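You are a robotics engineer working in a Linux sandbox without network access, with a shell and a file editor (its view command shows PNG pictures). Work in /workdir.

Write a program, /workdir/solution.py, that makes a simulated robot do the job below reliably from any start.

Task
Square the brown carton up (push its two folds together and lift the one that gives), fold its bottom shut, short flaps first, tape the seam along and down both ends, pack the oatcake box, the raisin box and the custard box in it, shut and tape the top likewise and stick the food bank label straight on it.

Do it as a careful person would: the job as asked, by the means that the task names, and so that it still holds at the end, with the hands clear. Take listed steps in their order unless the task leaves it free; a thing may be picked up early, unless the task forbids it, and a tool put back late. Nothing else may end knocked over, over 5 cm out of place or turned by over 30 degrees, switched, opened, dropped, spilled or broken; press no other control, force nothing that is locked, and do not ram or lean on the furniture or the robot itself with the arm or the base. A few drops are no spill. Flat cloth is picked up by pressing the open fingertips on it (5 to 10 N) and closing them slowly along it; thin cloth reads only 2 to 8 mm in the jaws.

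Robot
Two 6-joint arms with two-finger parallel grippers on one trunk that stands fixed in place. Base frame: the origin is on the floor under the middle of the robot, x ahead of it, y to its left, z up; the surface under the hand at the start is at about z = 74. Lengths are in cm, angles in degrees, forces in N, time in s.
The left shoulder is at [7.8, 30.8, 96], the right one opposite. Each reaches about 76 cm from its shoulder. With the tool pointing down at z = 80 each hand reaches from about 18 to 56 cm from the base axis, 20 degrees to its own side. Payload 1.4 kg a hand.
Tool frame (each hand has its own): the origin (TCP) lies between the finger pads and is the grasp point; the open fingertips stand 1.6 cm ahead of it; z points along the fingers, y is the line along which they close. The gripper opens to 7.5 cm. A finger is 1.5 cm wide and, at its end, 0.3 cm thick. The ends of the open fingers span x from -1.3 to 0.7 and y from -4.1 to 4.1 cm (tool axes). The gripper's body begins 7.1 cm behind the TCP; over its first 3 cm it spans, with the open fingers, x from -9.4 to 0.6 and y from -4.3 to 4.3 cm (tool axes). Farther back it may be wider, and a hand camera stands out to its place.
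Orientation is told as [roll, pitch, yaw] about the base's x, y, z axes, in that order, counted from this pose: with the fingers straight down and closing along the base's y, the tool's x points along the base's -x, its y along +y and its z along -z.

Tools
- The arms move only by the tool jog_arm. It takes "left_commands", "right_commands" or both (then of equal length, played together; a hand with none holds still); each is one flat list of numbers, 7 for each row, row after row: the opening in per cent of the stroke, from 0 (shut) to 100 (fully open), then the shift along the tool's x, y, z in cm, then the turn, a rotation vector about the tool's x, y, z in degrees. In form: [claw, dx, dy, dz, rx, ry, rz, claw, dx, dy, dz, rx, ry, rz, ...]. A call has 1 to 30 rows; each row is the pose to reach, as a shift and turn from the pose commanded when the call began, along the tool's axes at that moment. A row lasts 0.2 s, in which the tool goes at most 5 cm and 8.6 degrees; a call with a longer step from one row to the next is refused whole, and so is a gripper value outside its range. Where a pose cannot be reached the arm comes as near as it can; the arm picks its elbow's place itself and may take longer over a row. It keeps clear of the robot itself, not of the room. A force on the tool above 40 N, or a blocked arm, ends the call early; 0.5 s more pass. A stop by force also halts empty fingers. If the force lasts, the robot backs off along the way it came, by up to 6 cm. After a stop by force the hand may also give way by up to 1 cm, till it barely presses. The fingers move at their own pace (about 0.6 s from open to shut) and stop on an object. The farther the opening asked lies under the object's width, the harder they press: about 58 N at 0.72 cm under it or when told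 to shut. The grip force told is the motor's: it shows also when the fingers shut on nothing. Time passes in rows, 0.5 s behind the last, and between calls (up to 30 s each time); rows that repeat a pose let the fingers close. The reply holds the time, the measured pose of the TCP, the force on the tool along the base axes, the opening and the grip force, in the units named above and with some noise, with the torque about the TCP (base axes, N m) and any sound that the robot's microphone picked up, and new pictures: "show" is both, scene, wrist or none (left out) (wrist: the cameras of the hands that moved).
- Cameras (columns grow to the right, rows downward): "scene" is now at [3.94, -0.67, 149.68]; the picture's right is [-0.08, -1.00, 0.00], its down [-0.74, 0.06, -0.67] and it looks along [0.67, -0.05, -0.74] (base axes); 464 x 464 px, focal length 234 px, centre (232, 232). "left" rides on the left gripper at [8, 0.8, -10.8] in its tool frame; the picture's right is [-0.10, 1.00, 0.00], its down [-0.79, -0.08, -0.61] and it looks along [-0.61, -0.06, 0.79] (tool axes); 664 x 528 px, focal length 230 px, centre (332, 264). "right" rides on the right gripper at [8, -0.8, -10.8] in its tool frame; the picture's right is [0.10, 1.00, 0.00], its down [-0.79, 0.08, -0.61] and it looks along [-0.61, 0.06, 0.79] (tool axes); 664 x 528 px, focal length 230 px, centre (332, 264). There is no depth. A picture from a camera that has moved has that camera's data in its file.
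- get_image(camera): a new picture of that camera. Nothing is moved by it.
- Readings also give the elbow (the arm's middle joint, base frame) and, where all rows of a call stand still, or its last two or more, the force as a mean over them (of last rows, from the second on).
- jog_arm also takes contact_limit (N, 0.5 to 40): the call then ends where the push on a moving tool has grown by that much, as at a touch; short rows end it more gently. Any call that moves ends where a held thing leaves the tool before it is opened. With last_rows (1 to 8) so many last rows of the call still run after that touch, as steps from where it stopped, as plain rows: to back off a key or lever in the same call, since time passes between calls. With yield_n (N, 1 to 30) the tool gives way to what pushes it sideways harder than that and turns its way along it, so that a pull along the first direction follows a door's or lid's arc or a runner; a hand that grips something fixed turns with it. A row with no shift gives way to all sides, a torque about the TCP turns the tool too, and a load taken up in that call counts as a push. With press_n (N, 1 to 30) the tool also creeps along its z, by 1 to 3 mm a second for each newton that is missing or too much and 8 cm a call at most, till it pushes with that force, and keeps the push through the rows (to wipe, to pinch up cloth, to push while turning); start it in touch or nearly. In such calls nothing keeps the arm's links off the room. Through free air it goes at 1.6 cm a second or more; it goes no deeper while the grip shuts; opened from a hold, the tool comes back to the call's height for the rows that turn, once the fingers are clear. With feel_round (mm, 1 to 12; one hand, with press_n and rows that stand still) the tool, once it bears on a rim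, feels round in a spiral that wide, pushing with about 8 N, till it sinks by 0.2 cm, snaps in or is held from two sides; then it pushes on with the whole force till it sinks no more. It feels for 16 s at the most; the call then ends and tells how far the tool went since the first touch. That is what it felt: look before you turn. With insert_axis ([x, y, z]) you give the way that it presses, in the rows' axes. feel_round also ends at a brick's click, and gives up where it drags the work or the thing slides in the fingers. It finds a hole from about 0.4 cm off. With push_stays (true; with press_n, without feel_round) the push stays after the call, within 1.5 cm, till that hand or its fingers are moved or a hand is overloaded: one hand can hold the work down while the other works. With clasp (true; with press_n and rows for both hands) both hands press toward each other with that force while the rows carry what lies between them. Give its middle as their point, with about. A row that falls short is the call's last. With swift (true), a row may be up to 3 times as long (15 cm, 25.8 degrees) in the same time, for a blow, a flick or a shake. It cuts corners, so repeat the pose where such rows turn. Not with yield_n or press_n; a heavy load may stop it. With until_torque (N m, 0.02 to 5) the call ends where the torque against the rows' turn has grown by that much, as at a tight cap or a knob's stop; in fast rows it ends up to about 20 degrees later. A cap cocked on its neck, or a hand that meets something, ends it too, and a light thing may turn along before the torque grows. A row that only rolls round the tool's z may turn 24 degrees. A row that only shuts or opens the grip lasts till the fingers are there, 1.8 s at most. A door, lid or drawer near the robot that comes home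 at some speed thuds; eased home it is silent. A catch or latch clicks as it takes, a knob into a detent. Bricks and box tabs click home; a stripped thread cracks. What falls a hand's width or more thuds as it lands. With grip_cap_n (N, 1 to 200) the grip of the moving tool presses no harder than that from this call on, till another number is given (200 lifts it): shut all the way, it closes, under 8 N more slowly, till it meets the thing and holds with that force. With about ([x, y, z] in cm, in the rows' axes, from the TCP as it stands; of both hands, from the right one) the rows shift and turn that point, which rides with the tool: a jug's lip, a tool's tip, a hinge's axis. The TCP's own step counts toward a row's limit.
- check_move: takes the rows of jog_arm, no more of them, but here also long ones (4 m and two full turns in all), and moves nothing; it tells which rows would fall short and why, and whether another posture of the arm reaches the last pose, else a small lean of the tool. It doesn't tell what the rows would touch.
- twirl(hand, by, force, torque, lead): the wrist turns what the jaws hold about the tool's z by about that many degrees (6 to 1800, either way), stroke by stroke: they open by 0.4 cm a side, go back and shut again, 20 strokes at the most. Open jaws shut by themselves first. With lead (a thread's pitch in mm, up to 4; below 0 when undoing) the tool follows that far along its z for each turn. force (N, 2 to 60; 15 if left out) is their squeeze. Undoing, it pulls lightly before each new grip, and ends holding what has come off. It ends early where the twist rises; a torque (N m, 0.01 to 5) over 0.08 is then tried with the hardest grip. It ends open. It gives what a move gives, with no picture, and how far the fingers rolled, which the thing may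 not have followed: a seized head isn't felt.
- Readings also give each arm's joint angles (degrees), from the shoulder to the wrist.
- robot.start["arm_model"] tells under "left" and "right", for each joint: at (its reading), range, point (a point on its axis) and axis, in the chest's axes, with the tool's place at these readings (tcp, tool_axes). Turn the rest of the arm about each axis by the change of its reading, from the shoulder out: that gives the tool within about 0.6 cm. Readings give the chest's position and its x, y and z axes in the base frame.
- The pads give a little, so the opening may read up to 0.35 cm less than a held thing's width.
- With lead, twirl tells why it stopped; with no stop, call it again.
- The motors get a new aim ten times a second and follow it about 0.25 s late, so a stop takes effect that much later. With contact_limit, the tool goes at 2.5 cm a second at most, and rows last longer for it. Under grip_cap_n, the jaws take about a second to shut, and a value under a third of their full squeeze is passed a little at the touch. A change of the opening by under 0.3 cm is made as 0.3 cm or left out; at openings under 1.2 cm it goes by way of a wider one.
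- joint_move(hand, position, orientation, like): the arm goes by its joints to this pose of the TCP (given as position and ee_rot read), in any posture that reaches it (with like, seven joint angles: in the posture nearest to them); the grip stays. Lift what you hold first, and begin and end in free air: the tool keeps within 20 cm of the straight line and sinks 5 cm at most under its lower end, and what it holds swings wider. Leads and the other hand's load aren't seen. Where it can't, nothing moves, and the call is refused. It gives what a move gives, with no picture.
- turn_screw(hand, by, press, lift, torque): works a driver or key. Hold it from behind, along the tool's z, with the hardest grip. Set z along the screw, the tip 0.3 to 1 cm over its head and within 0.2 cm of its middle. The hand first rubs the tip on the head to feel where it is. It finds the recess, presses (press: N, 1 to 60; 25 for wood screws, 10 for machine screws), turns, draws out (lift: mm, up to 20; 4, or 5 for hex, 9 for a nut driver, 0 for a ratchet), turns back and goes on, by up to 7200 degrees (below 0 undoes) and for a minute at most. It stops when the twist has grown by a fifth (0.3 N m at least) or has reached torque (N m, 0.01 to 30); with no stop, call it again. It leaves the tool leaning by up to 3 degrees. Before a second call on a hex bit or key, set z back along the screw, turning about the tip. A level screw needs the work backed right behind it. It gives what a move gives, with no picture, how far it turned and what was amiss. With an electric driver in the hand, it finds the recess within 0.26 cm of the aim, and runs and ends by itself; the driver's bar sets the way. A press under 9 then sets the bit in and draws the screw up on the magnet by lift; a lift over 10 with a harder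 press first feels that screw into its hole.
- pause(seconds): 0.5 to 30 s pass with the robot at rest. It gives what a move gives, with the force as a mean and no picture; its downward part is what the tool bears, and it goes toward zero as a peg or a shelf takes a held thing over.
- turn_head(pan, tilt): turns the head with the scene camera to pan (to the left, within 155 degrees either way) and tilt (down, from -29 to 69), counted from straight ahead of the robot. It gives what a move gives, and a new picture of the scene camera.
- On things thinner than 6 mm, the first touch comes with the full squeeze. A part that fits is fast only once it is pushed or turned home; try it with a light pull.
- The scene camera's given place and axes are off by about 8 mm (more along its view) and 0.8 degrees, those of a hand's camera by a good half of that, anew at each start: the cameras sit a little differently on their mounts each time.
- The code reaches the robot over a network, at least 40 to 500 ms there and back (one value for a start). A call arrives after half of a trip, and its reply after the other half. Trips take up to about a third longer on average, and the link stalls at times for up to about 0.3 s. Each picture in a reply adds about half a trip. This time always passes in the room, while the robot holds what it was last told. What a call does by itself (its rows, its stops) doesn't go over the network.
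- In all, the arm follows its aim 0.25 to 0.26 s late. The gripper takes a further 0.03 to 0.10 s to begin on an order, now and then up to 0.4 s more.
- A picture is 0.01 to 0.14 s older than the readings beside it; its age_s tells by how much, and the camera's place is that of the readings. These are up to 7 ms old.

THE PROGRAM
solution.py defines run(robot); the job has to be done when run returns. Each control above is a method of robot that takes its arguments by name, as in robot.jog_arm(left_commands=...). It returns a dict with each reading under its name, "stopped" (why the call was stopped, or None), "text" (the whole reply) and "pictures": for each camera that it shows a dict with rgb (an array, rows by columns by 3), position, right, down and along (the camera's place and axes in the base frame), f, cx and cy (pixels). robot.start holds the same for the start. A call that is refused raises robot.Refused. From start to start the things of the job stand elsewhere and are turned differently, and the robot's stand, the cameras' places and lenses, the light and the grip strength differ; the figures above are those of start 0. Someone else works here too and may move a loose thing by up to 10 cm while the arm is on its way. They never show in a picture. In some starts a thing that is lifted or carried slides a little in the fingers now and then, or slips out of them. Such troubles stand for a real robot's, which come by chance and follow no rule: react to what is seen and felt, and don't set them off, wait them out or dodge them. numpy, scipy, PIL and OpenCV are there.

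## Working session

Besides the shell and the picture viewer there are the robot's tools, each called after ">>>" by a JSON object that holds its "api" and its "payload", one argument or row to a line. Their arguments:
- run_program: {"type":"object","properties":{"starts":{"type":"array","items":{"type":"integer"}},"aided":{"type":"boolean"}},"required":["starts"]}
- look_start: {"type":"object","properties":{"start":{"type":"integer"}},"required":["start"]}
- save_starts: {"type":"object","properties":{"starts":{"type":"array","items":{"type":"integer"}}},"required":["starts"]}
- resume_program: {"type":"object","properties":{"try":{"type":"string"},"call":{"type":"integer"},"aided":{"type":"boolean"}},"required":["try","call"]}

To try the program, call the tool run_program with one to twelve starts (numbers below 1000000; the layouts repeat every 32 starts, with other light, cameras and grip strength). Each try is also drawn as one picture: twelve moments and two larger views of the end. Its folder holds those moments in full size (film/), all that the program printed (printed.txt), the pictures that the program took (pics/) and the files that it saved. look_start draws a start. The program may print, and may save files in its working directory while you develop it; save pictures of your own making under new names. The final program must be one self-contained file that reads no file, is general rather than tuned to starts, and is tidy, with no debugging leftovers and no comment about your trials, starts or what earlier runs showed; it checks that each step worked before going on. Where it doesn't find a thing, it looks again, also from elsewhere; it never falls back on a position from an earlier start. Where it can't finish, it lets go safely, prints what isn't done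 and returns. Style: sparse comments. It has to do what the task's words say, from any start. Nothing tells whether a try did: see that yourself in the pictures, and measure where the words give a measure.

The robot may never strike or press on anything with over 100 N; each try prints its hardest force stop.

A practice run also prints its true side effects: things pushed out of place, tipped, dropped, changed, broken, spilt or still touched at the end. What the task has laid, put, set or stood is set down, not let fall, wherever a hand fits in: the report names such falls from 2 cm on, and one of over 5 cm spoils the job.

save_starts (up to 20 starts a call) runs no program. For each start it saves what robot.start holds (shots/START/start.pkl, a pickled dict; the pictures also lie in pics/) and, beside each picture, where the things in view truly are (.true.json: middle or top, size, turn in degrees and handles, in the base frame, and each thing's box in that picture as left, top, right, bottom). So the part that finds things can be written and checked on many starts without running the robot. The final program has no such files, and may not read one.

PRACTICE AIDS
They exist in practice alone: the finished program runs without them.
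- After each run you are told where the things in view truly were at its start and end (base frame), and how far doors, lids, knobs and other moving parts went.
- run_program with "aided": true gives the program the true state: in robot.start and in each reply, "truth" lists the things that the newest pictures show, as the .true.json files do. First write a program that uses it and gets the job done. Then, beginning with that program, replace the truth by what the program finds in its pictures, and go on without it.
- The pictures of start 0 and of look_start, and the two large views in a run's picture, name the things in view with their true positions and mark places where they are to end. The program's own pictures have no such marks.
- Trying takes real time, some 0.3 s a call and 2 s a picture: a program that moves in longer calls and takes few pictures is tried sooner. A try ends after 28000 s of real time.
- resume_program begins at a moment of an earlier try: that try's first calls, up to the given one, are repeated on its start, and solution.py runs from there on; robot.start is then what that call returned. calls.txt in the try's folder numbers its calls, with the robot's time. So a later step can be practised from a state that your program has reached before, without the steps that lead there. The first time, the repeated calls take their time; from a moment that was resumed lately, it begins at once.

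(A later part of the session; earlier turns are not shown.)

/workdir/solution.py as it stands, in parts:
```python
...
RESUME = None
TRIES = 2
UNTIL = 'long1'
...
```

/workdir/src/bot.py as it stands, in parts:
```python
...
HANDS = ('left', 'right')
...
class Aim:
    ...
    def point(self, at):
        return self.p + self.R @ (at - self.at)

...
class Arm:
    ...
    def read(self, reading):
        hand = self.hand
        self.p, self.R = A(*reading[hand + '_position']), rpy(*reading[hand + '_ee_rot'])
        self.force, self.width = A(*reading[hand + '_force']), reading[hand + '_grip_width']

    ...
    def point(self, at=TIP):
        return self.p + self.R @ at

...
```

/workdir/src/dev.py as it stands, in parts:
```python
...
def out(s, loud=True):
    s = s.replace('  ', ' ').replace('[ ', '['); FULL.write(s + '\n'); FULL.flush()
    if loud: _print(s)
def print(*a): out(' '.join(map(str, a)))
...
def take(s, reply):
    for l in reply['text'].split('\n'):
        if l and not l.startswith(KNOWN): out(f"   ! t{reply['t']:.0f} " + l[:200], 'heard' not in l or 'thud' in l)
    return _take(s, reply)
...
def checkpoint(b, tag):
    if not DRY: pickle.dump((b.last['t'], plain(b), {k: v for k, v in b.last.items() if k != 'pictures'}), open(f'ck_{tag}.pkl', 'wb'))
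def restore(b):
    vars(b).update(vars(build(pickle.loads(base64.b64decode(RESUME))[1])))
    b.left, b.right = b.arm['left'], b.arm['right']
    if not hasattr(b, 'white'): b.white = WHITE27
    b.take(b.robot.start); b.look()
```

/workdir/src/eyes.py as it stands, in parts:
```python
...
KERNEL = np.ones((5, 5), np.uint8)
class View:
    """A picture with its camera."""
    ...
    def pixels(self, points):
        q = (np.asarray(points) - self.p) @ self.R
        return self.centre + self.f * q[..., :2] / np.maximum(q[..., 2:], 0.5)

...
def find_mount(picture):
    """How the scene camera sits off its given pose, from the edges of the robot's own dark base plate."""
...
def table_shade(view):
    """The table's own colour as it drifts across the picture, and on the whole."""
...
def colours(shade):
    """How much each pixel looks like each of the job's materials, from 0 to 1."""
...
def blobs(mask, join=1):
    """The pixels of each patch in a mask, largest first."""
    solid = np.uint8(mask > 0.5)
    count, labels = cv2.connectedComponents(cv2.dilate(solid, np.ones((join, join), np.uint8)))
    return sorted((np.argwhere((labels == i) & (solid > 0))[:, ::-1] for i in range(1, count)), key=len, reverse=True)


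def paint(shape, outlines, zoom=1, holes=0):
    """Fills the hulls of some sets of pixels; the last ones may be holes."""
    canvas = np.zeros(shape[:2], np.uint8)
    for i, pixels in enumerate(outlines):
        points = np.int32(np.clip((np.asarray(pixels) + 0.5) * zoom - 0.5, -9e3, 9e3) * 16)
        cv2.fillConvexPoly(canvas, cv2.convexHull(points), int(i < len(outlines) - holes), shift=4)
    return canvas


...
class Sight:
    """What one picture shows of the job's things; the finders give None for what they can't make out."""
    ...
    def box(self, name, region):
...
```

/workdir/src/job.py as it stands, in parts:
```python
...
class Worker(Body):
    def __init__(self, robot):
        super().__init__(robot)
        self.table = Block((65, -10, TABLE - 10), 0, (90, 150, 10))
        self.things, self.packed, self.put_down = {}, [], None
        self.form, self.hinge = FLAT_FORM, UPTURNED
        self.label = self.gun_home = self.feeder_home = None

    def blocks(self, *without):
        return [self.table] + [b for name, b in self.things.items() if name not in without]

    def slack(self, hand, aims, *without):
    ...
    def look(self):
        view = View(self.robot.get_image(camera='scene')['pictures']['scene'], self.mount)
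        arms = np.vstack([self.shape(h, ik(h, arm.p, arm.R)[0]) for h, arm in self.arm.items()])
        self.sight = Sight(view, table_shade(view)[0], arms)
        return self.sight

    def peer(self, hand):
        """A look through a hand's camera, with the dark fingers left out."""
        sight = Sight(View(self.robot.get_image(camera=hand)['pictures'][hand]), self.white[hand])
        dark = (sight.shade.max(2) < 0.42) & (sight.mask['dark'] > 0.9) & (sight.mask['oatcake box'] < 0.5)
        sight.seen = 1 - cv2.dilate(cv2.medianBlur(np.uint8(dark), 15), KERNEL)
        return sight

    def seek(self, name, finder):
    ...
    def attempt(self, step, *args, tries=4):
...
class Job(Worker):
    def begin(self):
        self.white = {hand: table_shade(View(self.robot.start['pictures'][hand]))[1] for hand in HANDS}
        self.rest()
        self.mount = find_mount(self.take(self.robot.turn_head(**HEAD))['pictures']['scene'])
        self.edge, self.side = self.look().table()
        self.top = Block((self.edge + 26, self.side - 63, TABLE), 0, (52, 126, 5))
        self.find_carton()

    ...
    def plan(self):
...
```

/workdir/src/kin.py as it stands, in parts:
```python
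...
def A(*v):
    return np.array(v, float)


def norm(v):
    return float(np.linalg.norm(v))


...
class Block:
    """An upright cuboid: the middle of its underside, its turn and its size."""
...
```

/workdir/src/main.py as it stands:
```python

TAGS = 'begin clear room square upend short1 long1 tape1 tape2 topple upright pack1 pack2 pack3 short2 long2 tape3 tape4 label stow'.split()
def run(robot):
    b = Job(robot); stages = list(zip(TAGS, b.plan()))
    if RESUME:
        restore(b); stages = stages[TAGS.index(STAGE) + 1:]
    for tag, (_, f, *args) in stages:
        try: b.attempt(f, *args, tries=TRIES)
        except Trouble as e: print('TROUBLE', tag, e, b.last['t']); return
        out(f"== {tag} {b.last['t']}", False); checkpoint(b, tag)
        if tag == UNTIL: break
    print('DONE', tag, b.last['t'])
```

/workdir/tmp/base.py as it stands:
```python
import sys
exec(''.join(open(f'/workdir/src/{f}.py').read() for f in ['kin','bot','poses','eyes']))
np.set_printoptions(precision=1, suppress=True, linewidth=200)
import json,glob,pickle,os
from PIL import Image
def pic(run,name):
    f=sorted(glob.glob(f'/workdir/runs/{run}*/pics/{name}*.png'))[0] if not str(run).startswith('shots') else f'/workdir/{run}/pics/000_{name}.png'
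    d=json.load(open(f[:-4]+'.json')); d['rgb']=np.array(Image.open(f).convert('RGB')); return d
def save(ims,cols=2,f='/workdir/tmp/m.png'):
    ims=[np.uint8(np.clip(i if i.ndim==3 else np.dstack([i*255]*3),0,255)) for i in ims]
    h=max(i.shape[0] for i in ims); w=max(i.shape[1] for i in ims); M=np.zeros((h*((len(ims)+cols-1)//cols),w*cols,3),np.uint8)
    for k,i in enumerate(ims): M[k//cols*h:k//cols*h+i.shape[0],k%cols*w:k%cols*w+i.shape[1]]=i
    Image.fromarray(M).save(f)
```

>>> {"api": "run_program", "payload": {
  "starts": [2,8,17,0,13,21],
  "aided": true
}}

```text
start 2: the program ran to its end; ended at 54 s after 32 calls; force stops 0; side effects: none; picture: runs/078_start2/film.png
truly, at the start (base frame, cm): brown carton middle [37.0, -12.5, 74.2], turned -90.0 degrees; oatcake box middle [26.3, 6.2, 76.0], turned -99.0 degrees; brown carton inside top [32.5, -12.5, 81.8], turned -90.0 degrees; raisin box middle [37.3, 6.3, 75.8], turned 72.0 degrees; custard box middle [48.2, 11.4, 76.1], turned -106.0 degrees; food bank label middle [59.0, 0.0, 81.5], turned -90.0 degrees; brown carton left bottom flap middle [28.5, -9.0, 74.8], turned to 0.0 degrees (shut 90.0, open 0.0); brown carton front bottom flap middle [28.1, -12.5, 74.2], turned to 0.0 degrees (shut 90.0, open 0.0); brown carton left wall middle [37.0, -9.0, 74.8], turned to 2.0 degrees (shut 90.0, open 0.0); brown carton back bottom flap middle [28.1, -27.5, 75.1], turned to 0.0 degrees (shut 90.0, open 0.0); brown carton back wall middle [37.0, -27.5, 75.1], turned to 178.0 degrees (shut 90.0, open 0.0); brown carton left top flap middle [45.5, -9.0, 74.8], turned to 0.0 degrees (shut 90.0, open 0.0); brown carton front top flap middle [45.9, -12.5, 74.2], turned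 to 0.0 degrees (shut 90.0, open 0.0); brown carton back top flap middle [45.9, -27.5, 75.1], turned to 0.0 degrees (shut 90.0, open 0.0); label feeder middle [61.6, 0.0, 77.7], turned -90.0 degrees; red tape gun middle [43.4, -49.6, 76.9], turned 10.0 degrees
truly, at the end (base frame, cm): brown carton middle [37.0, -12.5, 74.2], turned -90.0 degrees; oatcake box middle [26.3, 6.2, 76.0], turned -99.0 degrees; brown carton inside top [32.5, -12.5, 81.8], turned -90.0 degrees; raisin box middle [37.3, 6.3, 75.8], turned 72.0 degrees; food bank label middle [59.0, 0.0, 81.5], turned -90.0 degrees; brown carton left bottom flap middle [28.5, -9.0, 74.8], turned to 0.0 degrees (shut 90.0, open 0.0); brown carton left wall middle [37.0, -9.0, 74.8], turned to 2.0 degrees (shut 90.0, open 0.0); brown carton front bottom flap middle [28.1, -12.5, 74.2], turned to 0.0 degrees (shut 90.0, open 0.0); brown carton left top flap middle [45.5, -9.0, 74.8], turned to 0.0 degrees (shut 90.0, open 0.0); brown carton front top flap middle [45.9, -12.5, 74.2], turned to 0.0 degrees (shut 90.0, open 0.0); brown carton back bottom flap middle [28.1, -27.5, 75.1], turned to 0.0 degrees (shut 90.0, open 0.0); label feeder middle [61.6, 0.0, 77.7], turned -90.0 degrees; brown carton back wall middle [37.0, -27.5, 75.1], turned to 178.0 degrees (shut 90.0, open 0.0); red tape gun middle [43.4, -49.6, 76.9], turned 10.0 degrees; brown carton back top flap middle [45.9, -27.5, 75.1], turned to 0.0 degrees (shut 90.0, open 0.0)
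truly, parts that move: brown carton left bottom flap turns from 90 (shut) to 0 (open) degrees: 0 at the start, 0 to 0 on the way, 0 at the end; brown carton front bottom flap turns from 90 (shut) to 0 (open) degrees: 0 at the start, 0 to 0 on the way, 0 at the end; brown carton left wall turns from 90 (shut) to 0 (open) degrees: 2 at the start, 2 to 2 on the way, 2 at the end; brown carton back bottom flap turns from 90 (shut) to 0 (open) degrees: 0 at the start, 0 to 0 on the way, 0 at the end; brown carton back wall turns from 90 (shut) to 0 (open) degrees: 178 at the start, 178 to 178 on the way, 178 at the end; brown carton left top flap turns from 90 (shut) to 0 (open) degrees: 0 at the start, 0 to 0 on the way, 0 at the end; brown carton front top flap turns from 90 (shut) to 0 (open) degrees: 0 at the start, 0 to 0 on the way, 0 at the end; brown carton back top flap turns from 90 (shut) to 0 (open) degrees: 0 at the start, 0 to 0 on the way, 0 at the end
clear_table: a finger came down on the oatcake box
clear_table: a finger came down on the oatcake box
TROUBLE clear a finger came down on the oatcake box 53.9

start 8: the program ran to its end; ended at 276 s after 142 calls; force stops 0; side effects: none; picture: runs/078_start8/film.png
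truly, at the start (base frame, cm): brown carton middle [38.0, -4.2, 74.2], turned -60.0 degrees; oatcake box middle [31.1, 27.0, 76.0], turned -86.0 degrees; brown carton inside top [34.1, -6.4, 81.8], turned -60.0 degrees; raisin box middle [40.2, 18.2, 75.8], turned -109.0 degrees; custard box middle [51.5, 26.8, 76.1], turned 120.0 degrees; food bank label middle [60.9, 8.3, 81.5], turned -76.0 degrees; brown carton left bottom flap middle [28.9, -5.5, 74.8], turned to 0.0 degrees (shut 90.0, open 0.0); brown carton front bottom flap middle [30.3, -8.7, 74.2], turned to 0.0 degrees (shut 90.0, open 0.0); brown carton left wall middle [36.2, -1.2, 74.8], turned to 2.0 degrees (shut 90.0, open 0.0); brown carton left top flap middle [43.5, 3.1, 74.8], turned to 0.0 degrees (shut 90.0, open 0.0); brown carton front top flap middle [45.6, 0.3, 74.2], turned to 0.0 degrees (shut 90.0, open 0.0); brown carton back bottom flap middle [37.9, -21.6, 75.1], turned to 0.0 degrees (shut 90.0, open 0.0); brown carton back wall middle [45.6, -17.1, 75.1], turned to 178.0 degrees (shut 90.0, open 0.0); brown carton back top flap middle [53.2, -12.6, 75.1], turned to 0.0 degrees (shut 90.0, open 0.0); label feeder middle [63.4, 9.0, 77.7], turned -76.0 degrees; red tape gun middle [42.3, -37.7, 76.9], turned 11.0 degrees
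truly, at the end (base frame, cm): brown carton middle [33.5, -0.8, 86.6], turned -70.0 degrees; oatcake box middle [32.0, 55.7, 76.0], turned 0.0 degrees; brown carton inside top [40.7, 1.9, 91.1], turned -70.0 degrees; raisin box middle [43.8, 53.7, 75.8], turned -90.0 degrees; custard box middle [27.3, 44.3, 76.1], turned 90.0 degrees; food bank label middle [63.7, 8.2, 81.5], turned -74.0 degrees; brown carton left bottom flap middle [37.3, 8.7, 95.1], turned to 3.6 degrees (shut 90.0, open 0.0); brown carton right bottom flap middle [44.9, -12.0, 95.1], turned to 1.4 degrees (shut 90.0, open 0.0); brown carton left wall middle [37.3, 8.9, 86.6], turned to 63.2 degrees (shut 90.0, open 0.0); brown carton right wall middle [44.9, -12.1, 86.6], turned to 63.2 degrees (shut 90.0, open 0.0); brown carton front bottom flap middle [33.4, -0.8, 95.5], turned to -0.7 degrees (shut 90.0, open 0.0); brown carton back bottom flap middle [48.8, -2.3, 95.5], turned to -1.0 degrees (shut 90.0, open 0.0); brown carton left top flap middle [37.3, 8.9, 78.2], turned to 0.0 degrees (shut 90.0, open 0.0); brown carton right top flap middle [44.9, -12.1, 78.2], turned to -0.0 degrees (shut 90.0, open 0.0); brown carton back wall middle [48.7, -2.3, 86.6], turned to 116.8 degrees (shut 90.0, open 0.0); brown carton front top flap middle [33.5, -0.8, 77.8], turned to 0.3 degrees (shut 90.0, open 0.0)
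truly, parts that move: brown carton left bottom flap turns from 90 (shut) to 0 (open) degrees: 0 at the start, 0 to 16 on the way, 3.6 at the end; brown carton front bottom flap turns from 90 (shut) to 0 (open) degrees: 0 at the start, -4.8 to 0 on the way, -0.7 at the end; brown carton left wall turns from 90 (shut) to 0 (open) degrees: 2 at the start, 2 to 130.9 on the way, 63.2 at the end; brown carton left top flap turns from 90 (shut) to 0 (open) degrees: 0 at the start, 0 to 0 on the way, 0 at the end; brown carton front top flap turns from 90 (shut) to 0 (open) degrees: 0 at the start, 0 to 4.6 on the way, 0.3 at the end; brown carton back bottom flap turns from 90 (shut) to 0 (open) degrees: 0 at the start, -6.8 to 8 on the way, -1 at the end; brown carton back wall turns from 90 (shut) to 0 (open) degrees: 178 at the start, 49.1 to 178 on the way, 116.8 at the end; brown carton back top flap turns from 90 (shut) to 0 (open) degrees: 0 at the start, 0 to 0.7 on the way, 0.7 at the end
fold_short: the carton has moved
fold_short: the carton has moved
TROUBLE short1 the carton has moved 276.1

start 17: the program ran to its end; ended at 154 s after 81 calls; force stops 0; side effects: none; picture: runs/078_start17/film.png
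truly, at the start (base frame, cm): brown carton middle [32.6, -13.0, 74.2], turned -89.0 degrees; oatcake box middle [25.5, 7.2, 76.0], turned -102.0 degrees; brown carton inside top [28.1, -13.1, 81.8], turned -89.0 degrees; raisin box middle [37.7, 6.2, 75.8], turned -94.0 degrees; custard box middle [53.7, 10.7, 76.1], turned 171.0 degrees; food bank label middle [54.4, -7.9, 81.5], turned -88.0 degrees; brown carton left wall middle [32.5, -9.5, 74.8], turned to 2.0 degrees (shut 90.0, open 0.0); brown carton left bottom flap middle [24.0, -9.6, 74.8], turned to 0.0 degrees (shut 90.0, open 0.0); brown carton front bottom flap middle [23.7, -13.1, 74.2], turned to 0.0 degrees (shut 90.0, open 0.0); brown carton back wall middle [32.8, -28.0, 75.1], turned to 178.0 degrees (shut 90.0, open 0.0); brown carton back bottom flap middle [24.0, -28.1, 75.1], turned to 0.0 degrees (shut 90.0, open 0.0); brown carton left top flap middle [41.0, -9.3, 74.8], turned to 0.0 degrees (shut 90.0, open 0.0); brown carton front top flap middle [41.5, -12.8, 74.2], turned to 0.0 degrees (shut 90.0, open 0.0); brown carton back top flap middle [41.7, -27.8, 75.1], turned to 0.0 degrees (shut 90.0, open 0.0); label feeder middle [57.0, -7.8, 77.7], turned -88.0 degrees
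truly, at the end (base frame, cm): brown carton middle [37.6, -5.3, 74.2], turned -91.0 degrees; oatcake box middle [29.6, 31.7, 76.0], turned 1.0 degrees; brown carton inside top [33.2, -5.2, 81.8], turned -91.0 degrees; raisin box middle [41.7, 37.3, 75.8], turned -87.0 degrees; custard box middle [29.7, 39.9, 76.1], turned -178.0 degrees; food bank label middle [56.7, -7.9, 81.5], turned -88.0 degrees; brown carton front bottom flap middle [28.8, -5.1, 74.2], turned to 0.0 degrees (shut 90.0, open 0.0); brown carton left bottom flap middle [29.2, -1.6, 74.8], turned to 0.0 degrees (shut 90.0, open 0.0); brown carton right bottom flap middle [28.9, -23.6, 74.4], turned to -0.0 degrees (shut 90.0, open 0.0); brown carton left wall middle [37.7, -1.7, 74.8], turned to 2.0 degrees (shut 90.0, open 0.0); brown carton back bottom flap middle [28.5, -20.1, 75.1], turned to 0.0 degrees (shut 90.0, open 0.0); brown carton right wall middle [37.4, -23.8, 74.4], turned to 2.0 degrees (shut 90.0, open 0.0); brown carton back wall middle [37.4, -20.2, 75.1], turned to 178.0 degrees (shut 90.0, open 0.0); red tape gun middle [42.3, -56.1, 76.9], turned 12.0 degrees; brown carton left top flap middle [46.2, -1.9, 74.8], turned to 0.0 degrees (shut 90.0, open 0.0); brown carton front top flap middle [46.5, -5.4, 74.2], turned to 0.0 degrees (shut 90.0, open 0.0)
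truly, parts that move: brown carton left wall turns from 90 (shut) to 0 (open) degrees: 2 at the start, 2 to 2 on the way, 2 at the end; brown carton left bottom flap turns from 90 (shut) to 0 (open) degrees: 0 at the start, 0 to 0 on the way, 0 at the end; brown carton front bottom flap turns from 90 (shut) to 0 (open) degrees: 0 at the start, 0 to 0 on the way, 0 at the end; brown carton back wall turns from 90 (shut) to 0 (open) degrees: 178 at the start, 178 to 178 on the way, 178 at the end; brown carton back bottom flap turns from 90 (shut) to 0 (open) degrees: 0 at the start, 0 to 0 on the way, 0 at the end; brown carton left top flap turns from 90 (shut) to 0 (open) degrees: 0 at the start, 0 to 0 on the way, 0 at the end; brown carton front top flap turns from 90 (shut) to 0 (open) degrees: 0 at the start, 0 to 0 on the way, 0 at the end; brown carton back top flap turns from 90 (shut) to 0 (open) degrees: 0 at the start, 0 to 0 on the way, 0 at the end
  ! t131 left hand out of reach, approached as far as the arm can: row 1 (row 1: the arm would meet the robot's body; short by 1.3 cm and 1.0 degrees)
square_up: an arm was stopped
  ! t150 left hand out of reach, approached as far as the arm can: row 1 (row 1: the arm would meet the robot's body; short by 1.2 cm and 1.0 degrees)
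square_up: an arm was stopped
TROUBLE square an arm was stopped 154.3

start 0: the program ran to its end; ended at 269 s after 156 calls; force stops 0; side effects: none; picture: runs/078_start0/film.png
truly, at the start (base frame, cm): brown carton middle [47.8, -18.0, 74.2], turned -92.0 degrees; oatcake box middle [40.4, 10.5, 76.0], turned 91.0 degrees; brown carton inside top [43.3, -17.8, 81.8], turned -92.0 degrees; raisin box middle [54.3, 11.2, 75.8], turned 98.0 degrees; custard box middle [52.3, -1.1, 76.1], turned 171.0 degrees; food bank label middle [76.2, -3.0, 81.5], turned -64.0 degrees; brown carton front bottom flap middle [38.9, -17.6, 74.2], turned to 0.0 degrees (shut 90.0, open 0.0); brown carton left bottom flap middle [39.4, -14.1, 74.8], turned to 0.0 degrees (shut 90.0, open 0.0); brown carton back bottom flap middle [38.3, -32.6, 75.1], turned to 0.0 degrees (shut 90.0, open 0.0); brown carton left wall middle [47.9, -14.4, 74.8], turned to 2.0 degrees (shut 90.0, open 0.0); brown carton back wall middle [47.2, -32.9, 75.1], turned to 178.0 degrees (shut 90.0, open 0.0); brown carton left top flap middle [56.4, -14.8, 74.8], turned to 0.0 degrees (shut 90.0, open 0.0); brown carton front top flap middle [56.7, -18.3, 74.2], turned to 0.0 degrees (shut 90.0, open 0.0); brown carton back top flap middle [56.1, -33.3, 75.1], turned to 0.0 degrees (shut 90.0, open 0.0)
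truly, at the end (base frame, cm): brown carton middle [33.9, -0.7, 86.6], turned -96.0 degrees; oatcake box middle [45.6, 36.5, 76.0], turned 90.0 degrees; raisin box middle [36.8, 38.6, 75.8], turned 89.0 degrees; custard box middle [54.7, 37.2, 76.1], turned 91.0 degrees; food bank label middle [76.2, -3.0, 81.5], turned -64.0 degrees
truly, parts that move: brown carton front bottom flap turns from 90 (shut) to 0 (open) degrees: 0 at the start, -2.9 to 90.3 on the way, 52 at the end; brown carton left bottom flap turns from 90 (shut) to 0 (open) degrees: 0 at the start, 0 to 149.8 on the way, 88.7 at the end; brown carton back bottom flap turns from 90 (shut) to 0 (open) degrees: 0 at the start, -8 to 90.3 on the way, 51.8 at the end; brown carton left wall turns from 90 (shut) to 0 (open) degrees: 2 at the start, 2 to 134.2 on the way, 92.2 at the end; brown carton back wall turns from 90 (shut) to 0 (open) degrees: 178 at the start, 45.8 to 178 on the way, 87.8 at the end; brown carton left top flap turns from 90 (shut) to 0 (open) degrees: 0 at the start, 0 to 0.2 on the way, 0.2 at the end; brown carton front top flap turns from 90 (shut) to 0 (open) degrees: 0 at the start, 0 to 7.6 on the way, 1.2 at the end; brown carton back top flap turns from 90 (shut) to 0 (open) degrees: 0 at the start, 0 to 1.6 on the way, 0.9 at the end
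DONE long1 269.1

start 13: the program ran to its end; ended at 303 s after 151 calls; force stops 0; side effects: none; picture: runs/078_start13/film.png
truly, at the start (base frame, cm): brown carton middle [42.0, -17.5, 74.2], turned -90.0 degrees; oatcake box middle [28.8, 11.6, 76.0], turned -104.0 degrees; brown carton inside top [37.5, -17.5, 81.8], turned -90.0 degrees; raisin box middle [41.0, 5.0, 75.8], turned -94.0 degrees; custard box middle [51.6, 9.0, 76.1], turned 53.0 degrees; food bank label middle [64.0, -5.0, 81.5], turned -90.0 degrees; brown carton front bottom flap middle [33.1, -17.5, 74.2], turned to 0.0 degrees (shut 90.0, open 0.0); brown carton left bottom flap middle [33.5, -14.0, 74.8], turned to 0.0 degrees (shut 90.0, open 0.0); brown carton back bottom flap middle [33.1, -32.5, 75.1], turned to 0.0 degrees (shut 90.0, open 0.0); brown carton left wall middle [42.0, -14.0, 74.8], turned to 2.0 degrees (shut 90.0, open 0.0); brown carton back wall middle [42.0, -32.5, 75.1], turned to 178.0 degrees (shut 90.0, open 0.0); brown carton left top flap middle [50.5, -14.0, 74.8], turned to 0.0 degrees (shut 90.0, open 0.0); brown carton front top flap middle [50.9, -17.5, 74.2], turned to 0.0 degrees (shut 90.0, open 0.0); brown carton back top flap middle [50.9, -32.5, 75.1], turned to 0.0 degrees (shut 90.0, open 0.0); label feeder middle [66.6, -5.0, 77.7], turned -90.0 degrees; red tape gun middle [48.4, -54.6, 76.9], turned 10.0 degrees
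truly, at the end (base frame, cm): brown carton middle [33.4, -1.4, 86.6], turned -92.0 degrees; oatcake box middle [27.4, 35.8, 76.0], turned -90.0 degrees; raisin box middle [45.5, 38.1, 75.8], turned -89.0 degrees; custard box middle [36.6, 37.0, 76.1], turned 90.0 degrees; food bank label middle [64.0, -5.0, 81.5], turned -90.0 degrees; red tape gun middle [48.4, -54.6, 76.9], turned 10.0 degrees
truly, parts that move: brown carton front bottom flap turns from 90 (shut) to 0 (open) degrees: 0 at the start, -1.8 to 90.3 on the way, 52.7 at the end; brown carton left bottom flap turns from 90 (shut) to 0 (open) degrees: 0 at the start, 0 to 156.2 on the way, 92.5 at the end; brown carton back bottom flap turns from 90 (shut) to 0 (open) degrees: 0 at the start, -6.3 to 90.4 on the way, 52.2 at the end; brown carton left wall turns from 90 (shut) to 0 (open) degrees: 2 at the start, 2 to 134 on the way, 91.8 at the end; brown carton back wall turns from 90 (shut) to 0 (open) degrees: 178 at the start, 46 to 178 on the way, 88.2 at the end; brown carton left top flap turns from 90 (shut) to 0 (open) degrees: 0 at the start, 0 to 0.4 on the way, 0.4 at the end; brown carton front top flap turns from 90 (shut) to 0 (open) degrees: 0 at the start, 0 to 6.8 on the way, 0.5 at the end; brown carton back top flap turns from 90 (shut) to 0 (open) degrees: 0 at the start, 0 to 1.1 on the way, 0.9 at the end
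DONE long1 302.7

start 21: the program ran to its end; ended at 57 s after 35 calls; force stops 0; side effects: none; picture: runs/078_start21/film.png
truly, at the start (base frame, cm): brown carton middle [45.4, -4.2, 74.2], turned -64.0 degrees; oatcake box middle [40.3, 24.4, 76.0], turned 80.0 degrees; brown carton inside top [41.4, -6.2, 81.8], turned -64.0 degrees; raisin box middle [49.9, 17.3, 75.8], turned -104.0 degrees; custard box middle [58.7, 22.5, 76.1], turned -95.0 degrees; food bank label middle [71.2, 16.1, 81.5], turned -119.0 degrees; brown carton left bottom flap middle [36.2, -4.8, 74.8], turned to 0.0 degrees (shut 90.0, open 0.0); brown carton front bottom flap middle [37.4, -8.1, 74.2], turned to 0.0 degrees (shut 90.0, open 0.0); brown carton left wall middle [43.9, -1.1, 74.8], turned to 2.0 degrees (shut 90.0, open 0.0); brown carton back bottom flap middle [43.9, -21.6, 75.1], turned to 0.0 degrees (shut 90.0, open 0.0); brown carton back wall middle [51.9, -17.8, 75.1], turned to 178.0 degrees (shut 90.0, open 0.0); brown carton left top flap middle [51.5, 2.6, 74.8], turned to 0.0 degrees (shut 90.0, open 0.0); brown carton front top flap middle [53.4, -0.4, 74.2], turned to 0.0 degrees (shut 90.0, open 0.0); brown carton back top flap middle [59.9, -13.9, 75.1], turned to 0.0 degrees (shut 90.0, open 0.0); red tape gun middle [52.1, -43.5, 76.9], turned 14.0 degrees
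truly, at the end (base frame, cm): oatcake box middle [37.7, 51.5, 76.0], turned 93.0 degrees; brown carton inside top [41.4, -6.2, 81.8], turned -64.0 degrees; raisin box middle [49.9, 17.3, 75.8], turned -104.0 degrees; custard box middle [58.7, 22.5, 76.1], turned -95.0 degrees; food bank label middle [71.2, 16.1, 81.5], turned -119.0 degrees; label feeder middle [73.5, 14.9, 77.7], turned -119.0 degrees; brown carton left top flap middle [51.5, 2.6, 74.8], turned to 0.0 degrees (shut 90.0, open 0.0); brown carton left wall middle [43.9, -1.1, 74.8], turned to 2.0 degrees (shut 90.0, open 0.0); brown carton left bottom flap middle [36.2, -4.8, 74.8], turned to 0.0 degrees (shut 90.0, open 0.0); brown carton back top flap middle [59.9, -13.9, 75.1], turned to 0.0 degrees (shut 90.0, open 0.0); brown carton front bottom flap middle [37.4, -8.1, 74.2], turned to 0.0 degrees (shut 90.0, open 0.0); brown carton back wall middle [51.9, -17.8, 75.1], turned to 178.0 degrees (shut 90.0, open 0.0); red tape gun middle [52.1, -43.5, 76.9], turned 14.0 degrees; brown carton right bottom flap middle [45.8, -24.6, 74.4], turned to -0.0 degrees (shut 90.0, open 0.0); brown carton back bottom flap middle [43.9, -21.6, 75.1], turned to 0.0 degrees (shut 90.0, open 0.0)
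truly, parts that move: brown carton left bottom flap turns from 90 (shut) to 0 (open) degrees: 0 at the start, 0 to 0 on the way, 0 at the end; brown carton front bottom flap turns from 90 (shut) to 0 (open) degrees: 0 at the start, 0 to 0 on the way, 0 at the end; brown carton left wall turns from 90 (shut) to 0 (open) degrees: 2 at the start, 2 to 2 on the way, 2 at the end; brown carton back bottom flap turns from 90 (shut) to 0 (open) degrees: 0 at the start, 0 to 0 on the way, 0 at the end; brown carton back wall turns from 90 (shut) to 0 (open) degrees: 178 at the start, 178 to 178 on the way, 178 at the end; brown carton left top flap turns from 90 (shut) to 0 (open) degrees: 0 at the start, 0 to 0 on the way, 0 at the end; brown carton front top flap turns from 90 (shut) to 0 (open) degrees: 0 at the start, 0 to 0 on the way, 0 at the end; brown carton back top flap turns from 90 (shut) to 0 (open) degrees: 0 at the start, 0 to 0 on the way, 0 at the end
clear_table: a finger came down on the custard box
clear_table: a finger came down on the custard box
TROUBLE clear a finger came down on the custard box 56.6
```

```bash
cd /workdir && cat > lg.sh <<'E'
# lg.sh run_start pattern [n]
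grep -E "$2" /workdir/runs/$1*/full.txt | cut -c1-${4:-150} | tail -${3:-30}
E
chmod +x lg.sh; ./lg.sh 078_start2/ "unmoved|box|!|survey" 9; ./lg.sh 078_start21 "unmoved|box|!|survey" 7; ./lg.sh 078_start8 "carton|bent|pinched|stood|==|crs|clasp|swung|!|:" 36; ls runs/078_start2/pics runs/078_start21/pics | grep left.png | tr '\n' ' '
```

```text
[survey t29] rai[50.1 17.1]75 cus[59.2 22.8]87 gun[43.5 -47.3]14 fee[72.5 15.3]-31 oat[37.5 51.9]-86 
[unmoved t36] cus[58.7, 22.5, 76.1] y-95 t0 [-0.6 -1. ] -4.50 Le[0.1 -0.1 0. ] lw=2
clear_table: a finger came down on the custard box
[survey t44] rai[50.1 17.1]75 cus[59.2 22.8]88 gun[43.5 -47.4]15 fee[72.6 15.5]-33 oat[37.5 52. ]-86 
[unmoved t52] cus[58.7, 22.5, 76.1] y-95 t0 [-0.6 -1.2] -5.00 Le[-0.2 -0.1 -0.4] lw=2
clear_table: a finger came down on the custard box
TROUBLE clear a finger came down on the custard box 56.6
[carton t5] [41.8 -10.9] 31.10 h1.3 a31 fit0.99 
[carton t26] [41.8 -10.8] 31.50 h1.3 a32 fit0.99 
[carton t51] [41.8 -10.8] 31.50 h1.3 a32 fit0.99 
[carton t71] [41.7 -10.9] 30.80 h1.3 a31 fit0.99 
== clear 71.4
[carton t71] [41.7 -10.9] 30.80 h1.3 a31 fit0.99 
[carton t92] [41.8 -11. ] 31.10 h1.3 a31 fit0.99 
== room 91.5
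[carton t92] [41.7 -10.9] 30.80 h1.3 a31 fit0.99 
[unmoved t99] carton [0. 0.] 0.00 0.99 Le[-0.3 0.1 0.1] Re[0.1 0.2 0.2] lw=2
[carton t110] [41.9 -4.7] -8.20 h1.3 a-8 fit0.99 
[unmoved t116] carton [0.1 -0.1] -0.40 0.99 Le[-0.4 -0.1 -0. ] Re[-0.2 -0. -0.1] lw=2
[carton t125] [41.9 -4.4] -5.60 h1.3 a-6 fit0.99 
[unmoved t133] carton [0. 0.] 0.00 0.99 Le[-0.2 -0.1 0.1] Re[-0.1 -0.1 0.1] lw=2
[carton t144] [42.6 -4.6] -6.70 h1.3 a-7 fit0.99 Le[-0.4 0.1 -0.4] Re[0. -0.  0.9] lw=2
[bent t156] 132 Le[0.4 0.5 -0.3] Re[-0.4 1. -0.1] lw=130
[carton t168] [44.8 3.7] -2.90 h15.8 a87 fit0.99 Le[0.4 0.5 -0.3] Re[0.1 -0.1 -0.2] lw=85
[carton t180] [44.8 4.1] -3.40 h15.8 a86 fit0.99 
== square 179.7
[carton t180] [44.8 4.1] -3.40 h15.8 a86 fit0.99 
[unmoved t186] carton [0. -1.1] 0.40 0.99 Re[-0.  0.  0.1] lw=85
[pinched t192] 0.29 Re[-0.1 -0.1 -0.4] bbf=-7 ftf=4 lw=84
[stood t198] Re[1.3 -0.  1.8] bbf=8 ftf=5 lw=75
[carton t208] [41.1 0.9] -7.50 h25.2 a-8 fit0.92 
== upend 207.7
[carton t208] [41.3 0.9] -8.20 h25.2 a-8 fit0.92 
[unmoved t213] carton [0. 0.1] 0.00 0.92 Le[0. -0.3 0.3] Re[0.  0. -0.1] lw=75
[clasp t217] -0.31 Le[-0.1 -0.1 0.2] Re[0.1 -0.1 0.2] fbf=-2 lbf=16 lw=73 rbf=9
[swung t219] Le[0.4 -2.1 1.2] Re[0.1 2. 1.2] fbf=-5 lbf=9 lw=45 rbf=3
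[carton t240] [40.5 -3. ] 13.90 h25.2 a14 fit0.92 lbf=4
[unmoved t245] carton [0.2 4. ] 4.10 0.89 Le[-0.3 -0. -0.2] Re[-0.1 0.1 -0.1] lbf=4 lw=63
fold_short: the carton has moved
[carton t267] [40.8 -3.5] 14.60 h25.2 a15 fit0.90 lbf=4
[unmoved t272] carton [-0.2 4.6] 2.60 0.90 Le[-0.2 -0.1 -0. ] Re[-0.1 0.  0. ] lbf=4 lw=63
fold_short: the carton has moved
TROUBLE short1 the carton has moved 276.1
000_left.png 008_left.png 026_left.png 036_left.png 000_left.png 011_left.png 028_left.png 040_left.png grep: /workdir/runs/078_start2/*/full.txt: No such file or directory
```

```bash
cd /workdir && cat > lg.sh <<'E'
# lg.sh run start pattern [n] [width]
grep -E "$3" /workdir/runs/$1_start$2/full.txt | cut -c1-${5:-150} | tail -${4:-30}
E
./lg.sh 078 2 "unmoved|box|!|survey" 7; cat > m.py <<'E'
import sys,glob,os
from PIL import Image, ImageDraw
# m.py cols run/start/pic[:crop[:scale]] ...   pic: prefix in pics, or film/NN, or -k_cam (k-th last of a camera)
ims=[]; cols=int(sys.argv[1])
for a in sys.argv[2:]:
    p=a.split(':'); run,st,name=p[0].split('/',2); d=f'/workdir/runs/{run}_start{st}'
    if name.startswith('-'): k,cam=name.split('_'); fs=[sorted(glob.glob(f'{d}/pics/*{cam}.png'),key=lambda f:int(os.path.basename(f).split('_')[0]))[int(k)]]
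    else: fs=sorted(glob.glob(f'{d}/pics/{name}*.png') or glob.glob(f'{d}/{name}*.png'))
    for f in fs:
        im=Image.open(f).convert('RGB')
        if len(p)>1 and p[1]: im=im.crop(tuple(map(int,p[1].split(','))))
        if len(p)>2: k=float(p[2]); im=im.resize((int(im.width*k),int(im.height*k)),Image.LANCZOS)
        ImageDraw.Draw(im).text((3,3),st+'/'+os.path.basename(f)[:-4],fill=(255,255,0)); ims.append(im)
w=max(i.width for i in ims);h=max(i.height for i in ims)
M=Image.new('RGB',(w*min(cols,len(ims)),h*((len(ims)+cols-1)//cols)))
for k,im in enumerate(ims): M.paste(im,((k%cols)*w,(k//cols)*h))
M.save('/workdir/tmp/m.png'); print(M.size)
E
ls runs/078_start2/film runs/078_start21/film | tr '\n' ' '; python3 m.py 2 078/2/026_left::0.8 078/21/028_left::0.8 078/21/-1_scene:100,100,366,311:2 078/2/-1_scene:100,100,366,311:2
```

```text
[survey t26] oat[26.7 6.2]83 rai[37.2 6.1]72 gun[34.5 -52.8]10 fee[60.5 -0.1]1 cus[26.7 45.4]-3 
[unmoved t34] oat[26.3, 6.2, 76.0] y-99 t0 [-0.6 -0.4] 2.50 Le[-0.  0.1 -0. ] lw=2
clear_table: a finger came down on the oatcake box
[survey t43] oat[26.6 6.2]81 rai[37.1 6.1]73 gun[34.5 -52.9]10 fee[60.6 -0.1]1 cus[26.8 45.4]-3 
[unmoved t50] oat[26.3, 6.2, 76.0] y-99 t0 [-0.5 -0.4] 4.00 Le[0.1 0. -0.1] lw=2
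clear_table: a finger came down on the oatcake box
TROUBLE clear a finger came down on the oatcake box 53.9
runs/078_start2/film: 00_0s.png 01_4s.png 02_5s.png 03_5s.png 04_10s.png 05_16s.png 06_26s.png 07_31s.png 08_38s.png 09_43s.png 10_54s.png 11_54s.png  runs/078_start21/film: 00_0s.png 01_5s.png 02_6s.png 03_6s.png 04_12s.png 05_24s.png 06_29s.png 07_35s.png 08_40s.png 09_44s.png 10_57s.png 11_57s.png (1064, 844)
```

View /workdir/tmp/m.png

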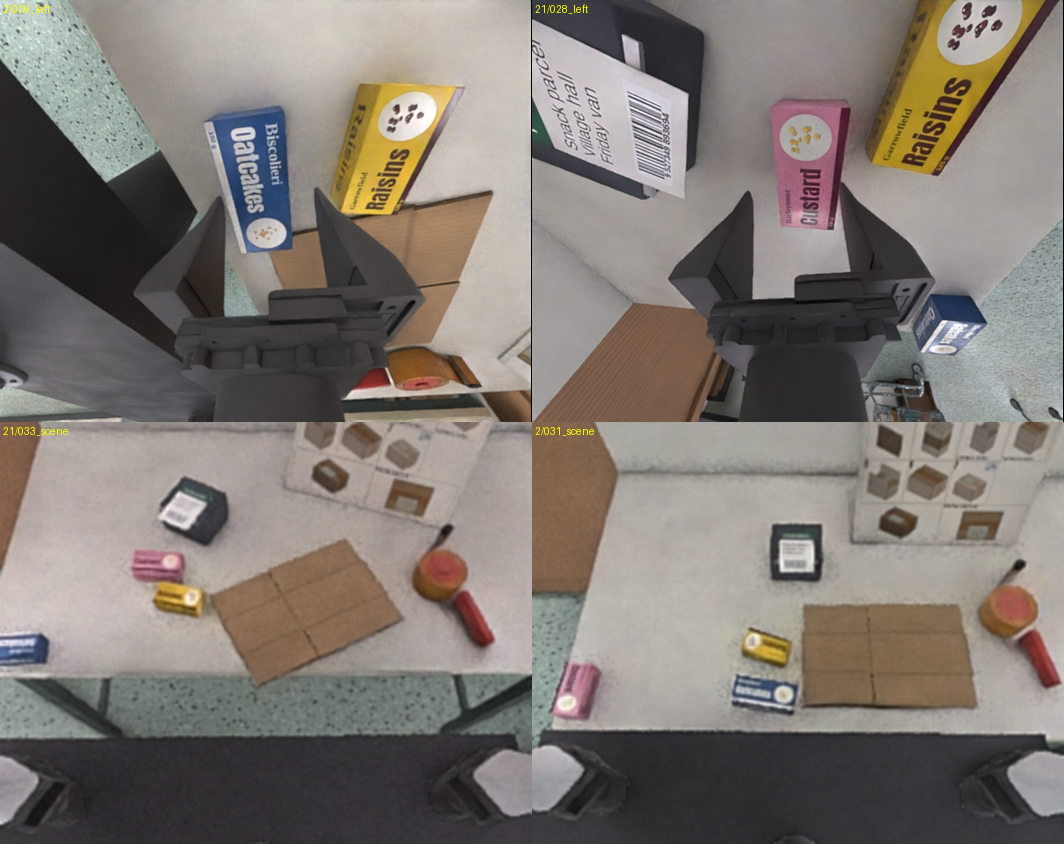

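```bash
cd /workdir && cat > tmp/w3.py <<'E'
exec(open('/workdir/tmp/base.py').read())
def tips(view, white, arm):
    dark = np.uint8(cv2.blur(view.rgb / np.float32(white), (2,2)).max(2) < 0.5)
    res=[]
    for s in (1,-1):
        tip=arm.point(A(0.1, s*3.85, 1.6)); u,v=np.int32(view.pixels(tip))
        win=dark[v-22:v+45,u-30:u+30]
        p=blobs(cv2.medianBlur(win,3))[0]
        top=p[p[:,1]<=p[:,1].min()+2].mean(0)+(u-30,v-22)
        res.append((tip,top))
    return res
ims=[];R=[]
for n in range(32):
    st=pickle.load(open(f'shots/{n}/start.pkl','rb'))
    for h in HANDS:
        view=View(st['pictures'][h]); w=table_shade(view)[1]; arm=Arm(h,st)
        t=tips(view,w,arm)
        f=lambda m: np.concatenate([View(st['pictures'][h],(*m,0,0,0)).pixels(a)-b for a,b in t])
        r=least_squares(f,np.zeros(3)); R.append([*r.x,norm(r.fun)])
        for a,b in t:
            u,v=np.int32(view.pixels(a)); im=view.rgb.copy(); cv2.circle(im,tuple(np.int32(b)),1,(255,0,0),-1); ims.append(im[v-30:v+45,u-40:u+40])
R=np.array(R); np.set_printoptions(precision=2); print(np.median(R,0),R.std(0),np.abs(R-np.median(R,0)).max(0)); print(np.sort(R[:,3])[-8:])
save(ims,16)
E
python3 tmp/w3.py
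```

```text
[-0.12  0.31  0.68  0.46] [0.33 0.3  0.57 1.35] [0.91 0.69 1.65 8.79]
[1.38 1.39 1.71 2.03 2.28 3.88 4.89 9.26]
```

View /workdir/tmp/m.png

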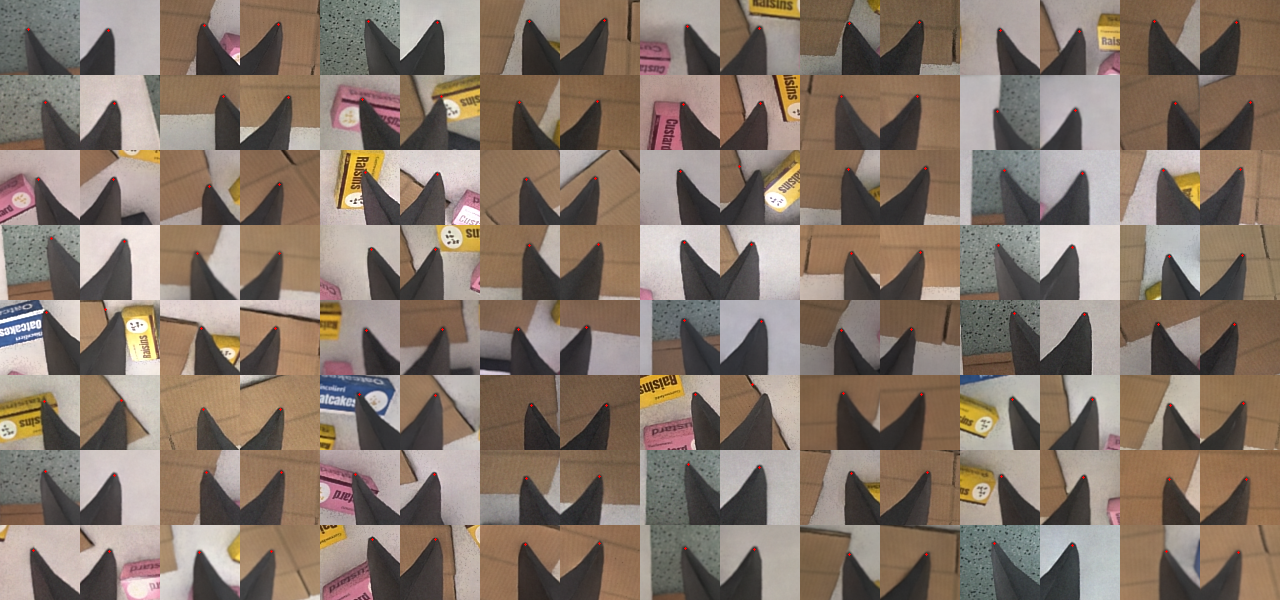

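```bash
cd /workdir && python3 - <<'E'
s=open('src/eyes.py').read()
s=s.replace('''def paint(shape,''','''def fingers(shade):
    mask = colours(shade)
    return np.uint8((shade.max(2) < 0.5) & (mask['dark'] > 0.7) & (mask['oatcake box'] < 0.5))


def find_hand_mount(picture, white, arm):
    """How a hand's camera sits off its given place, from the tips of the open fingers."""
    view = View(picture)
    dark = cv2.medianBlur(fingers(cv2.blur(view.rgb, (3, 3)) / np.float32(white)), 5)
    tips, found = [arm.point(A(0.15, s * 4, 1.6)) for s in (1, -1)], []
    for u, v in np.int32(view.pixels(tips)):
        pixels = max(blobs(dark[v - 22:v + 45, u - 30:u + 30]), key=len, default=np.zeros((1, 2)))
        found.append(pixels[pixels[:, 1] < pixels[:, 1].min() + 3].mean(0) + (u - 30, v - 22))
    fit = least_squares(lambda m: np.r_[(View(picture, (*m, 0, 0, 0)).pixels(tips) - found).ravel(), m * 2], np.zeros(3))
    return np.r_[fit.x * (fit.cost < 25), 0, 0, 0]


def paint(shape,''')
open('src/eyes.py','w').write(s)
s=open('src/job.py').read()
a=s.index("        sight = Sight(View(self.robot.get_image(camera=hand)"); b=s.index("        return sight\n")
s=s[:a]+"""        sight = Sight(View(self.robot.get_image(camera=hand)['pictures'][hand], self.mount[hand]), self.white[hand])
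        sight.seen = 1 - cv2.dilate(cv2.medianBlur(fingers(sight.shade), 15), KERNEL)
"""+s[b:]
s=s.replace("['pictures']['scene'], self.mount)","['pictures']['scene'], self.mount['scene'])")
s=s.replace("""        self.white = {hand: table_shade(View(self.robot.start['pictures'][hand]))[1] for hand in HANDS}
""","")
s=s.replace("self.mount = find_mount(","self.mount['scene'] = find_mount(")
s=s.replace("""        self.label = self.gun_home = self.feeder_home = None
""","""        self.label = self.gun_home = self.feeder_home = None
        pictures = robot.start['pictures']
        self.white = {hand: table_shade(View(pictures[hand]))[1] for hand in HANDS}
        self.mount = {hand: find_hand_mount(pictures[hand], self.white[hand], self.arm[hand]) for hand in HANDS}
""")
open('src/job.py','w').write(s)
s=open('src/dev.py').read()
s=s.replace("    if not hasattr(b, 'white'): b.white = WHITE27\n","    if not isinstance(b.mount, dict): b.mount = {'scene': b.mount, **MOUNT27}\n")
s=s.replace("def restore(b):\n","def restore(robot):\n    b = object.__new__(Job); b.robot = robot\n").replace("b.take(b.robot.start); b.look()","b.take(b.robot.start); b.look(); return b")
open('src/dev.py','w').write(s)
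open('src/main.py','w').write('''
TAGS = 'begin clear room square upend short1 long1 tape1 tape2 topple upright pack1 pack2 pack3 short2 long2 tape3 tape4 label stow'.split()
def run(robot):
    b = restore(robot) if RESUME else Job(robot); stages = list(zip(TAGS, b.plan()))
    if RESUME: stages = stages[TAGS.index(STAGE) + 1:]
    for tag, (_, f, *args) in stages:
        try: b.attempt(f, *args, tries=TRIES)
        except Trouble as e: print('TROUBLE', tag, e, b.last['t']); break
        out(f"== {tag} {b.last['t']}", False); checkpoint(b, tag)
        if tag == UNTIL: break
    print('END', tag, b.last['t'])
    if tag != 'stow': robot.get_image(camera='scene'); robot.turn_head(pan=150, tilt=-20)
''')
E
cat > tmp/w3.py <<'E'
exec(open('/workdir/tmp/base.py').read())
R=[]
for n in range(32):
    st=pickle.load(open(f'shots/{n}/start.pkl','rb'))
    for h in HANDS:
        p=st['pictures'][h]; R.append(find_hand_mount(p,table_shade(View(p))[1],Arm(h,st))[:3])
R=np.array(R); np.set_printoptions(precision=2); print(np.median(R,0),R.std(0),np.abs(R-np.median(R,0)).max(0),(np.abs(R).sum(1)==0).sum(),R[54:56]); print(np.median(R[::2],0),np.median(R[1::2],0))
for n,k,name,tr in ((2,'026','oatcake box',(26.3,6.2,81)),(2,'036','oatcake box',(26.3,6.2,81)),(2,'008','custard box',(48.2,11.4,74)),(21,'028','custard box',(58.7,22.5,85)),(21,'011','oatcake box',(40.3,24.4,80))):
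    st=pickle.load(open(f'shots/{n}/start.pkl','rb')); w=table_shade(View(st['pictures']['left']))[1]
    for m in (np.zeros(6),np.r_[R[2*n],0,0,0]):
        s=Sight(View(pic(f'078_start{n}/../078_start{n}'[:11 if n>9 else 10] if n>9 else '078_start2',k),m),w); s.seen=1-cv2.dilate(cv2.medianBlur(fingers(s.shade),15),KERNEL)
        b=s.box(name,Block((*tr[:2],74),0,(24,24,4))); print(n,name,b.foot[:2]-tr[:2],round(b.yaw-tr[2],1),end=' | ')
    print()
E
python3 tmp/w3.py
```

```text
[-0.09  0.24  0.26] [0.33 0.34 0.44] [0.94 0.75 1.08] 0 [[-0.16  0.27 -0.78]
 [-0.44 -0.14  0.09]]
[-0.05  0.33  0.13] [-0.12  0.03  0.3 ]
2 oatcake box [-0.24 -0.44] 5.0 | 2 oatcake box [-0.46 -0.72] 4.5 | 
2 oatcake box [-0.16 -0.37] 4.5 | 2 oatcake box [-0.35 -0.72] 5.0 | 
2 custard box [-0.3  -0.53] 6.0 | 2 custard box [ 0.21 -0.3 ] 4.5 | 
21 custard box [-0.07 -0.6 ] -2.5 | 21 custard box [-0.35 -0.1 ] -3.0 | 
21 oatcake box [-0.43 -0.41] -2.0 | 21 oatcake box [-0.54  0.09] -2.0 | 
```

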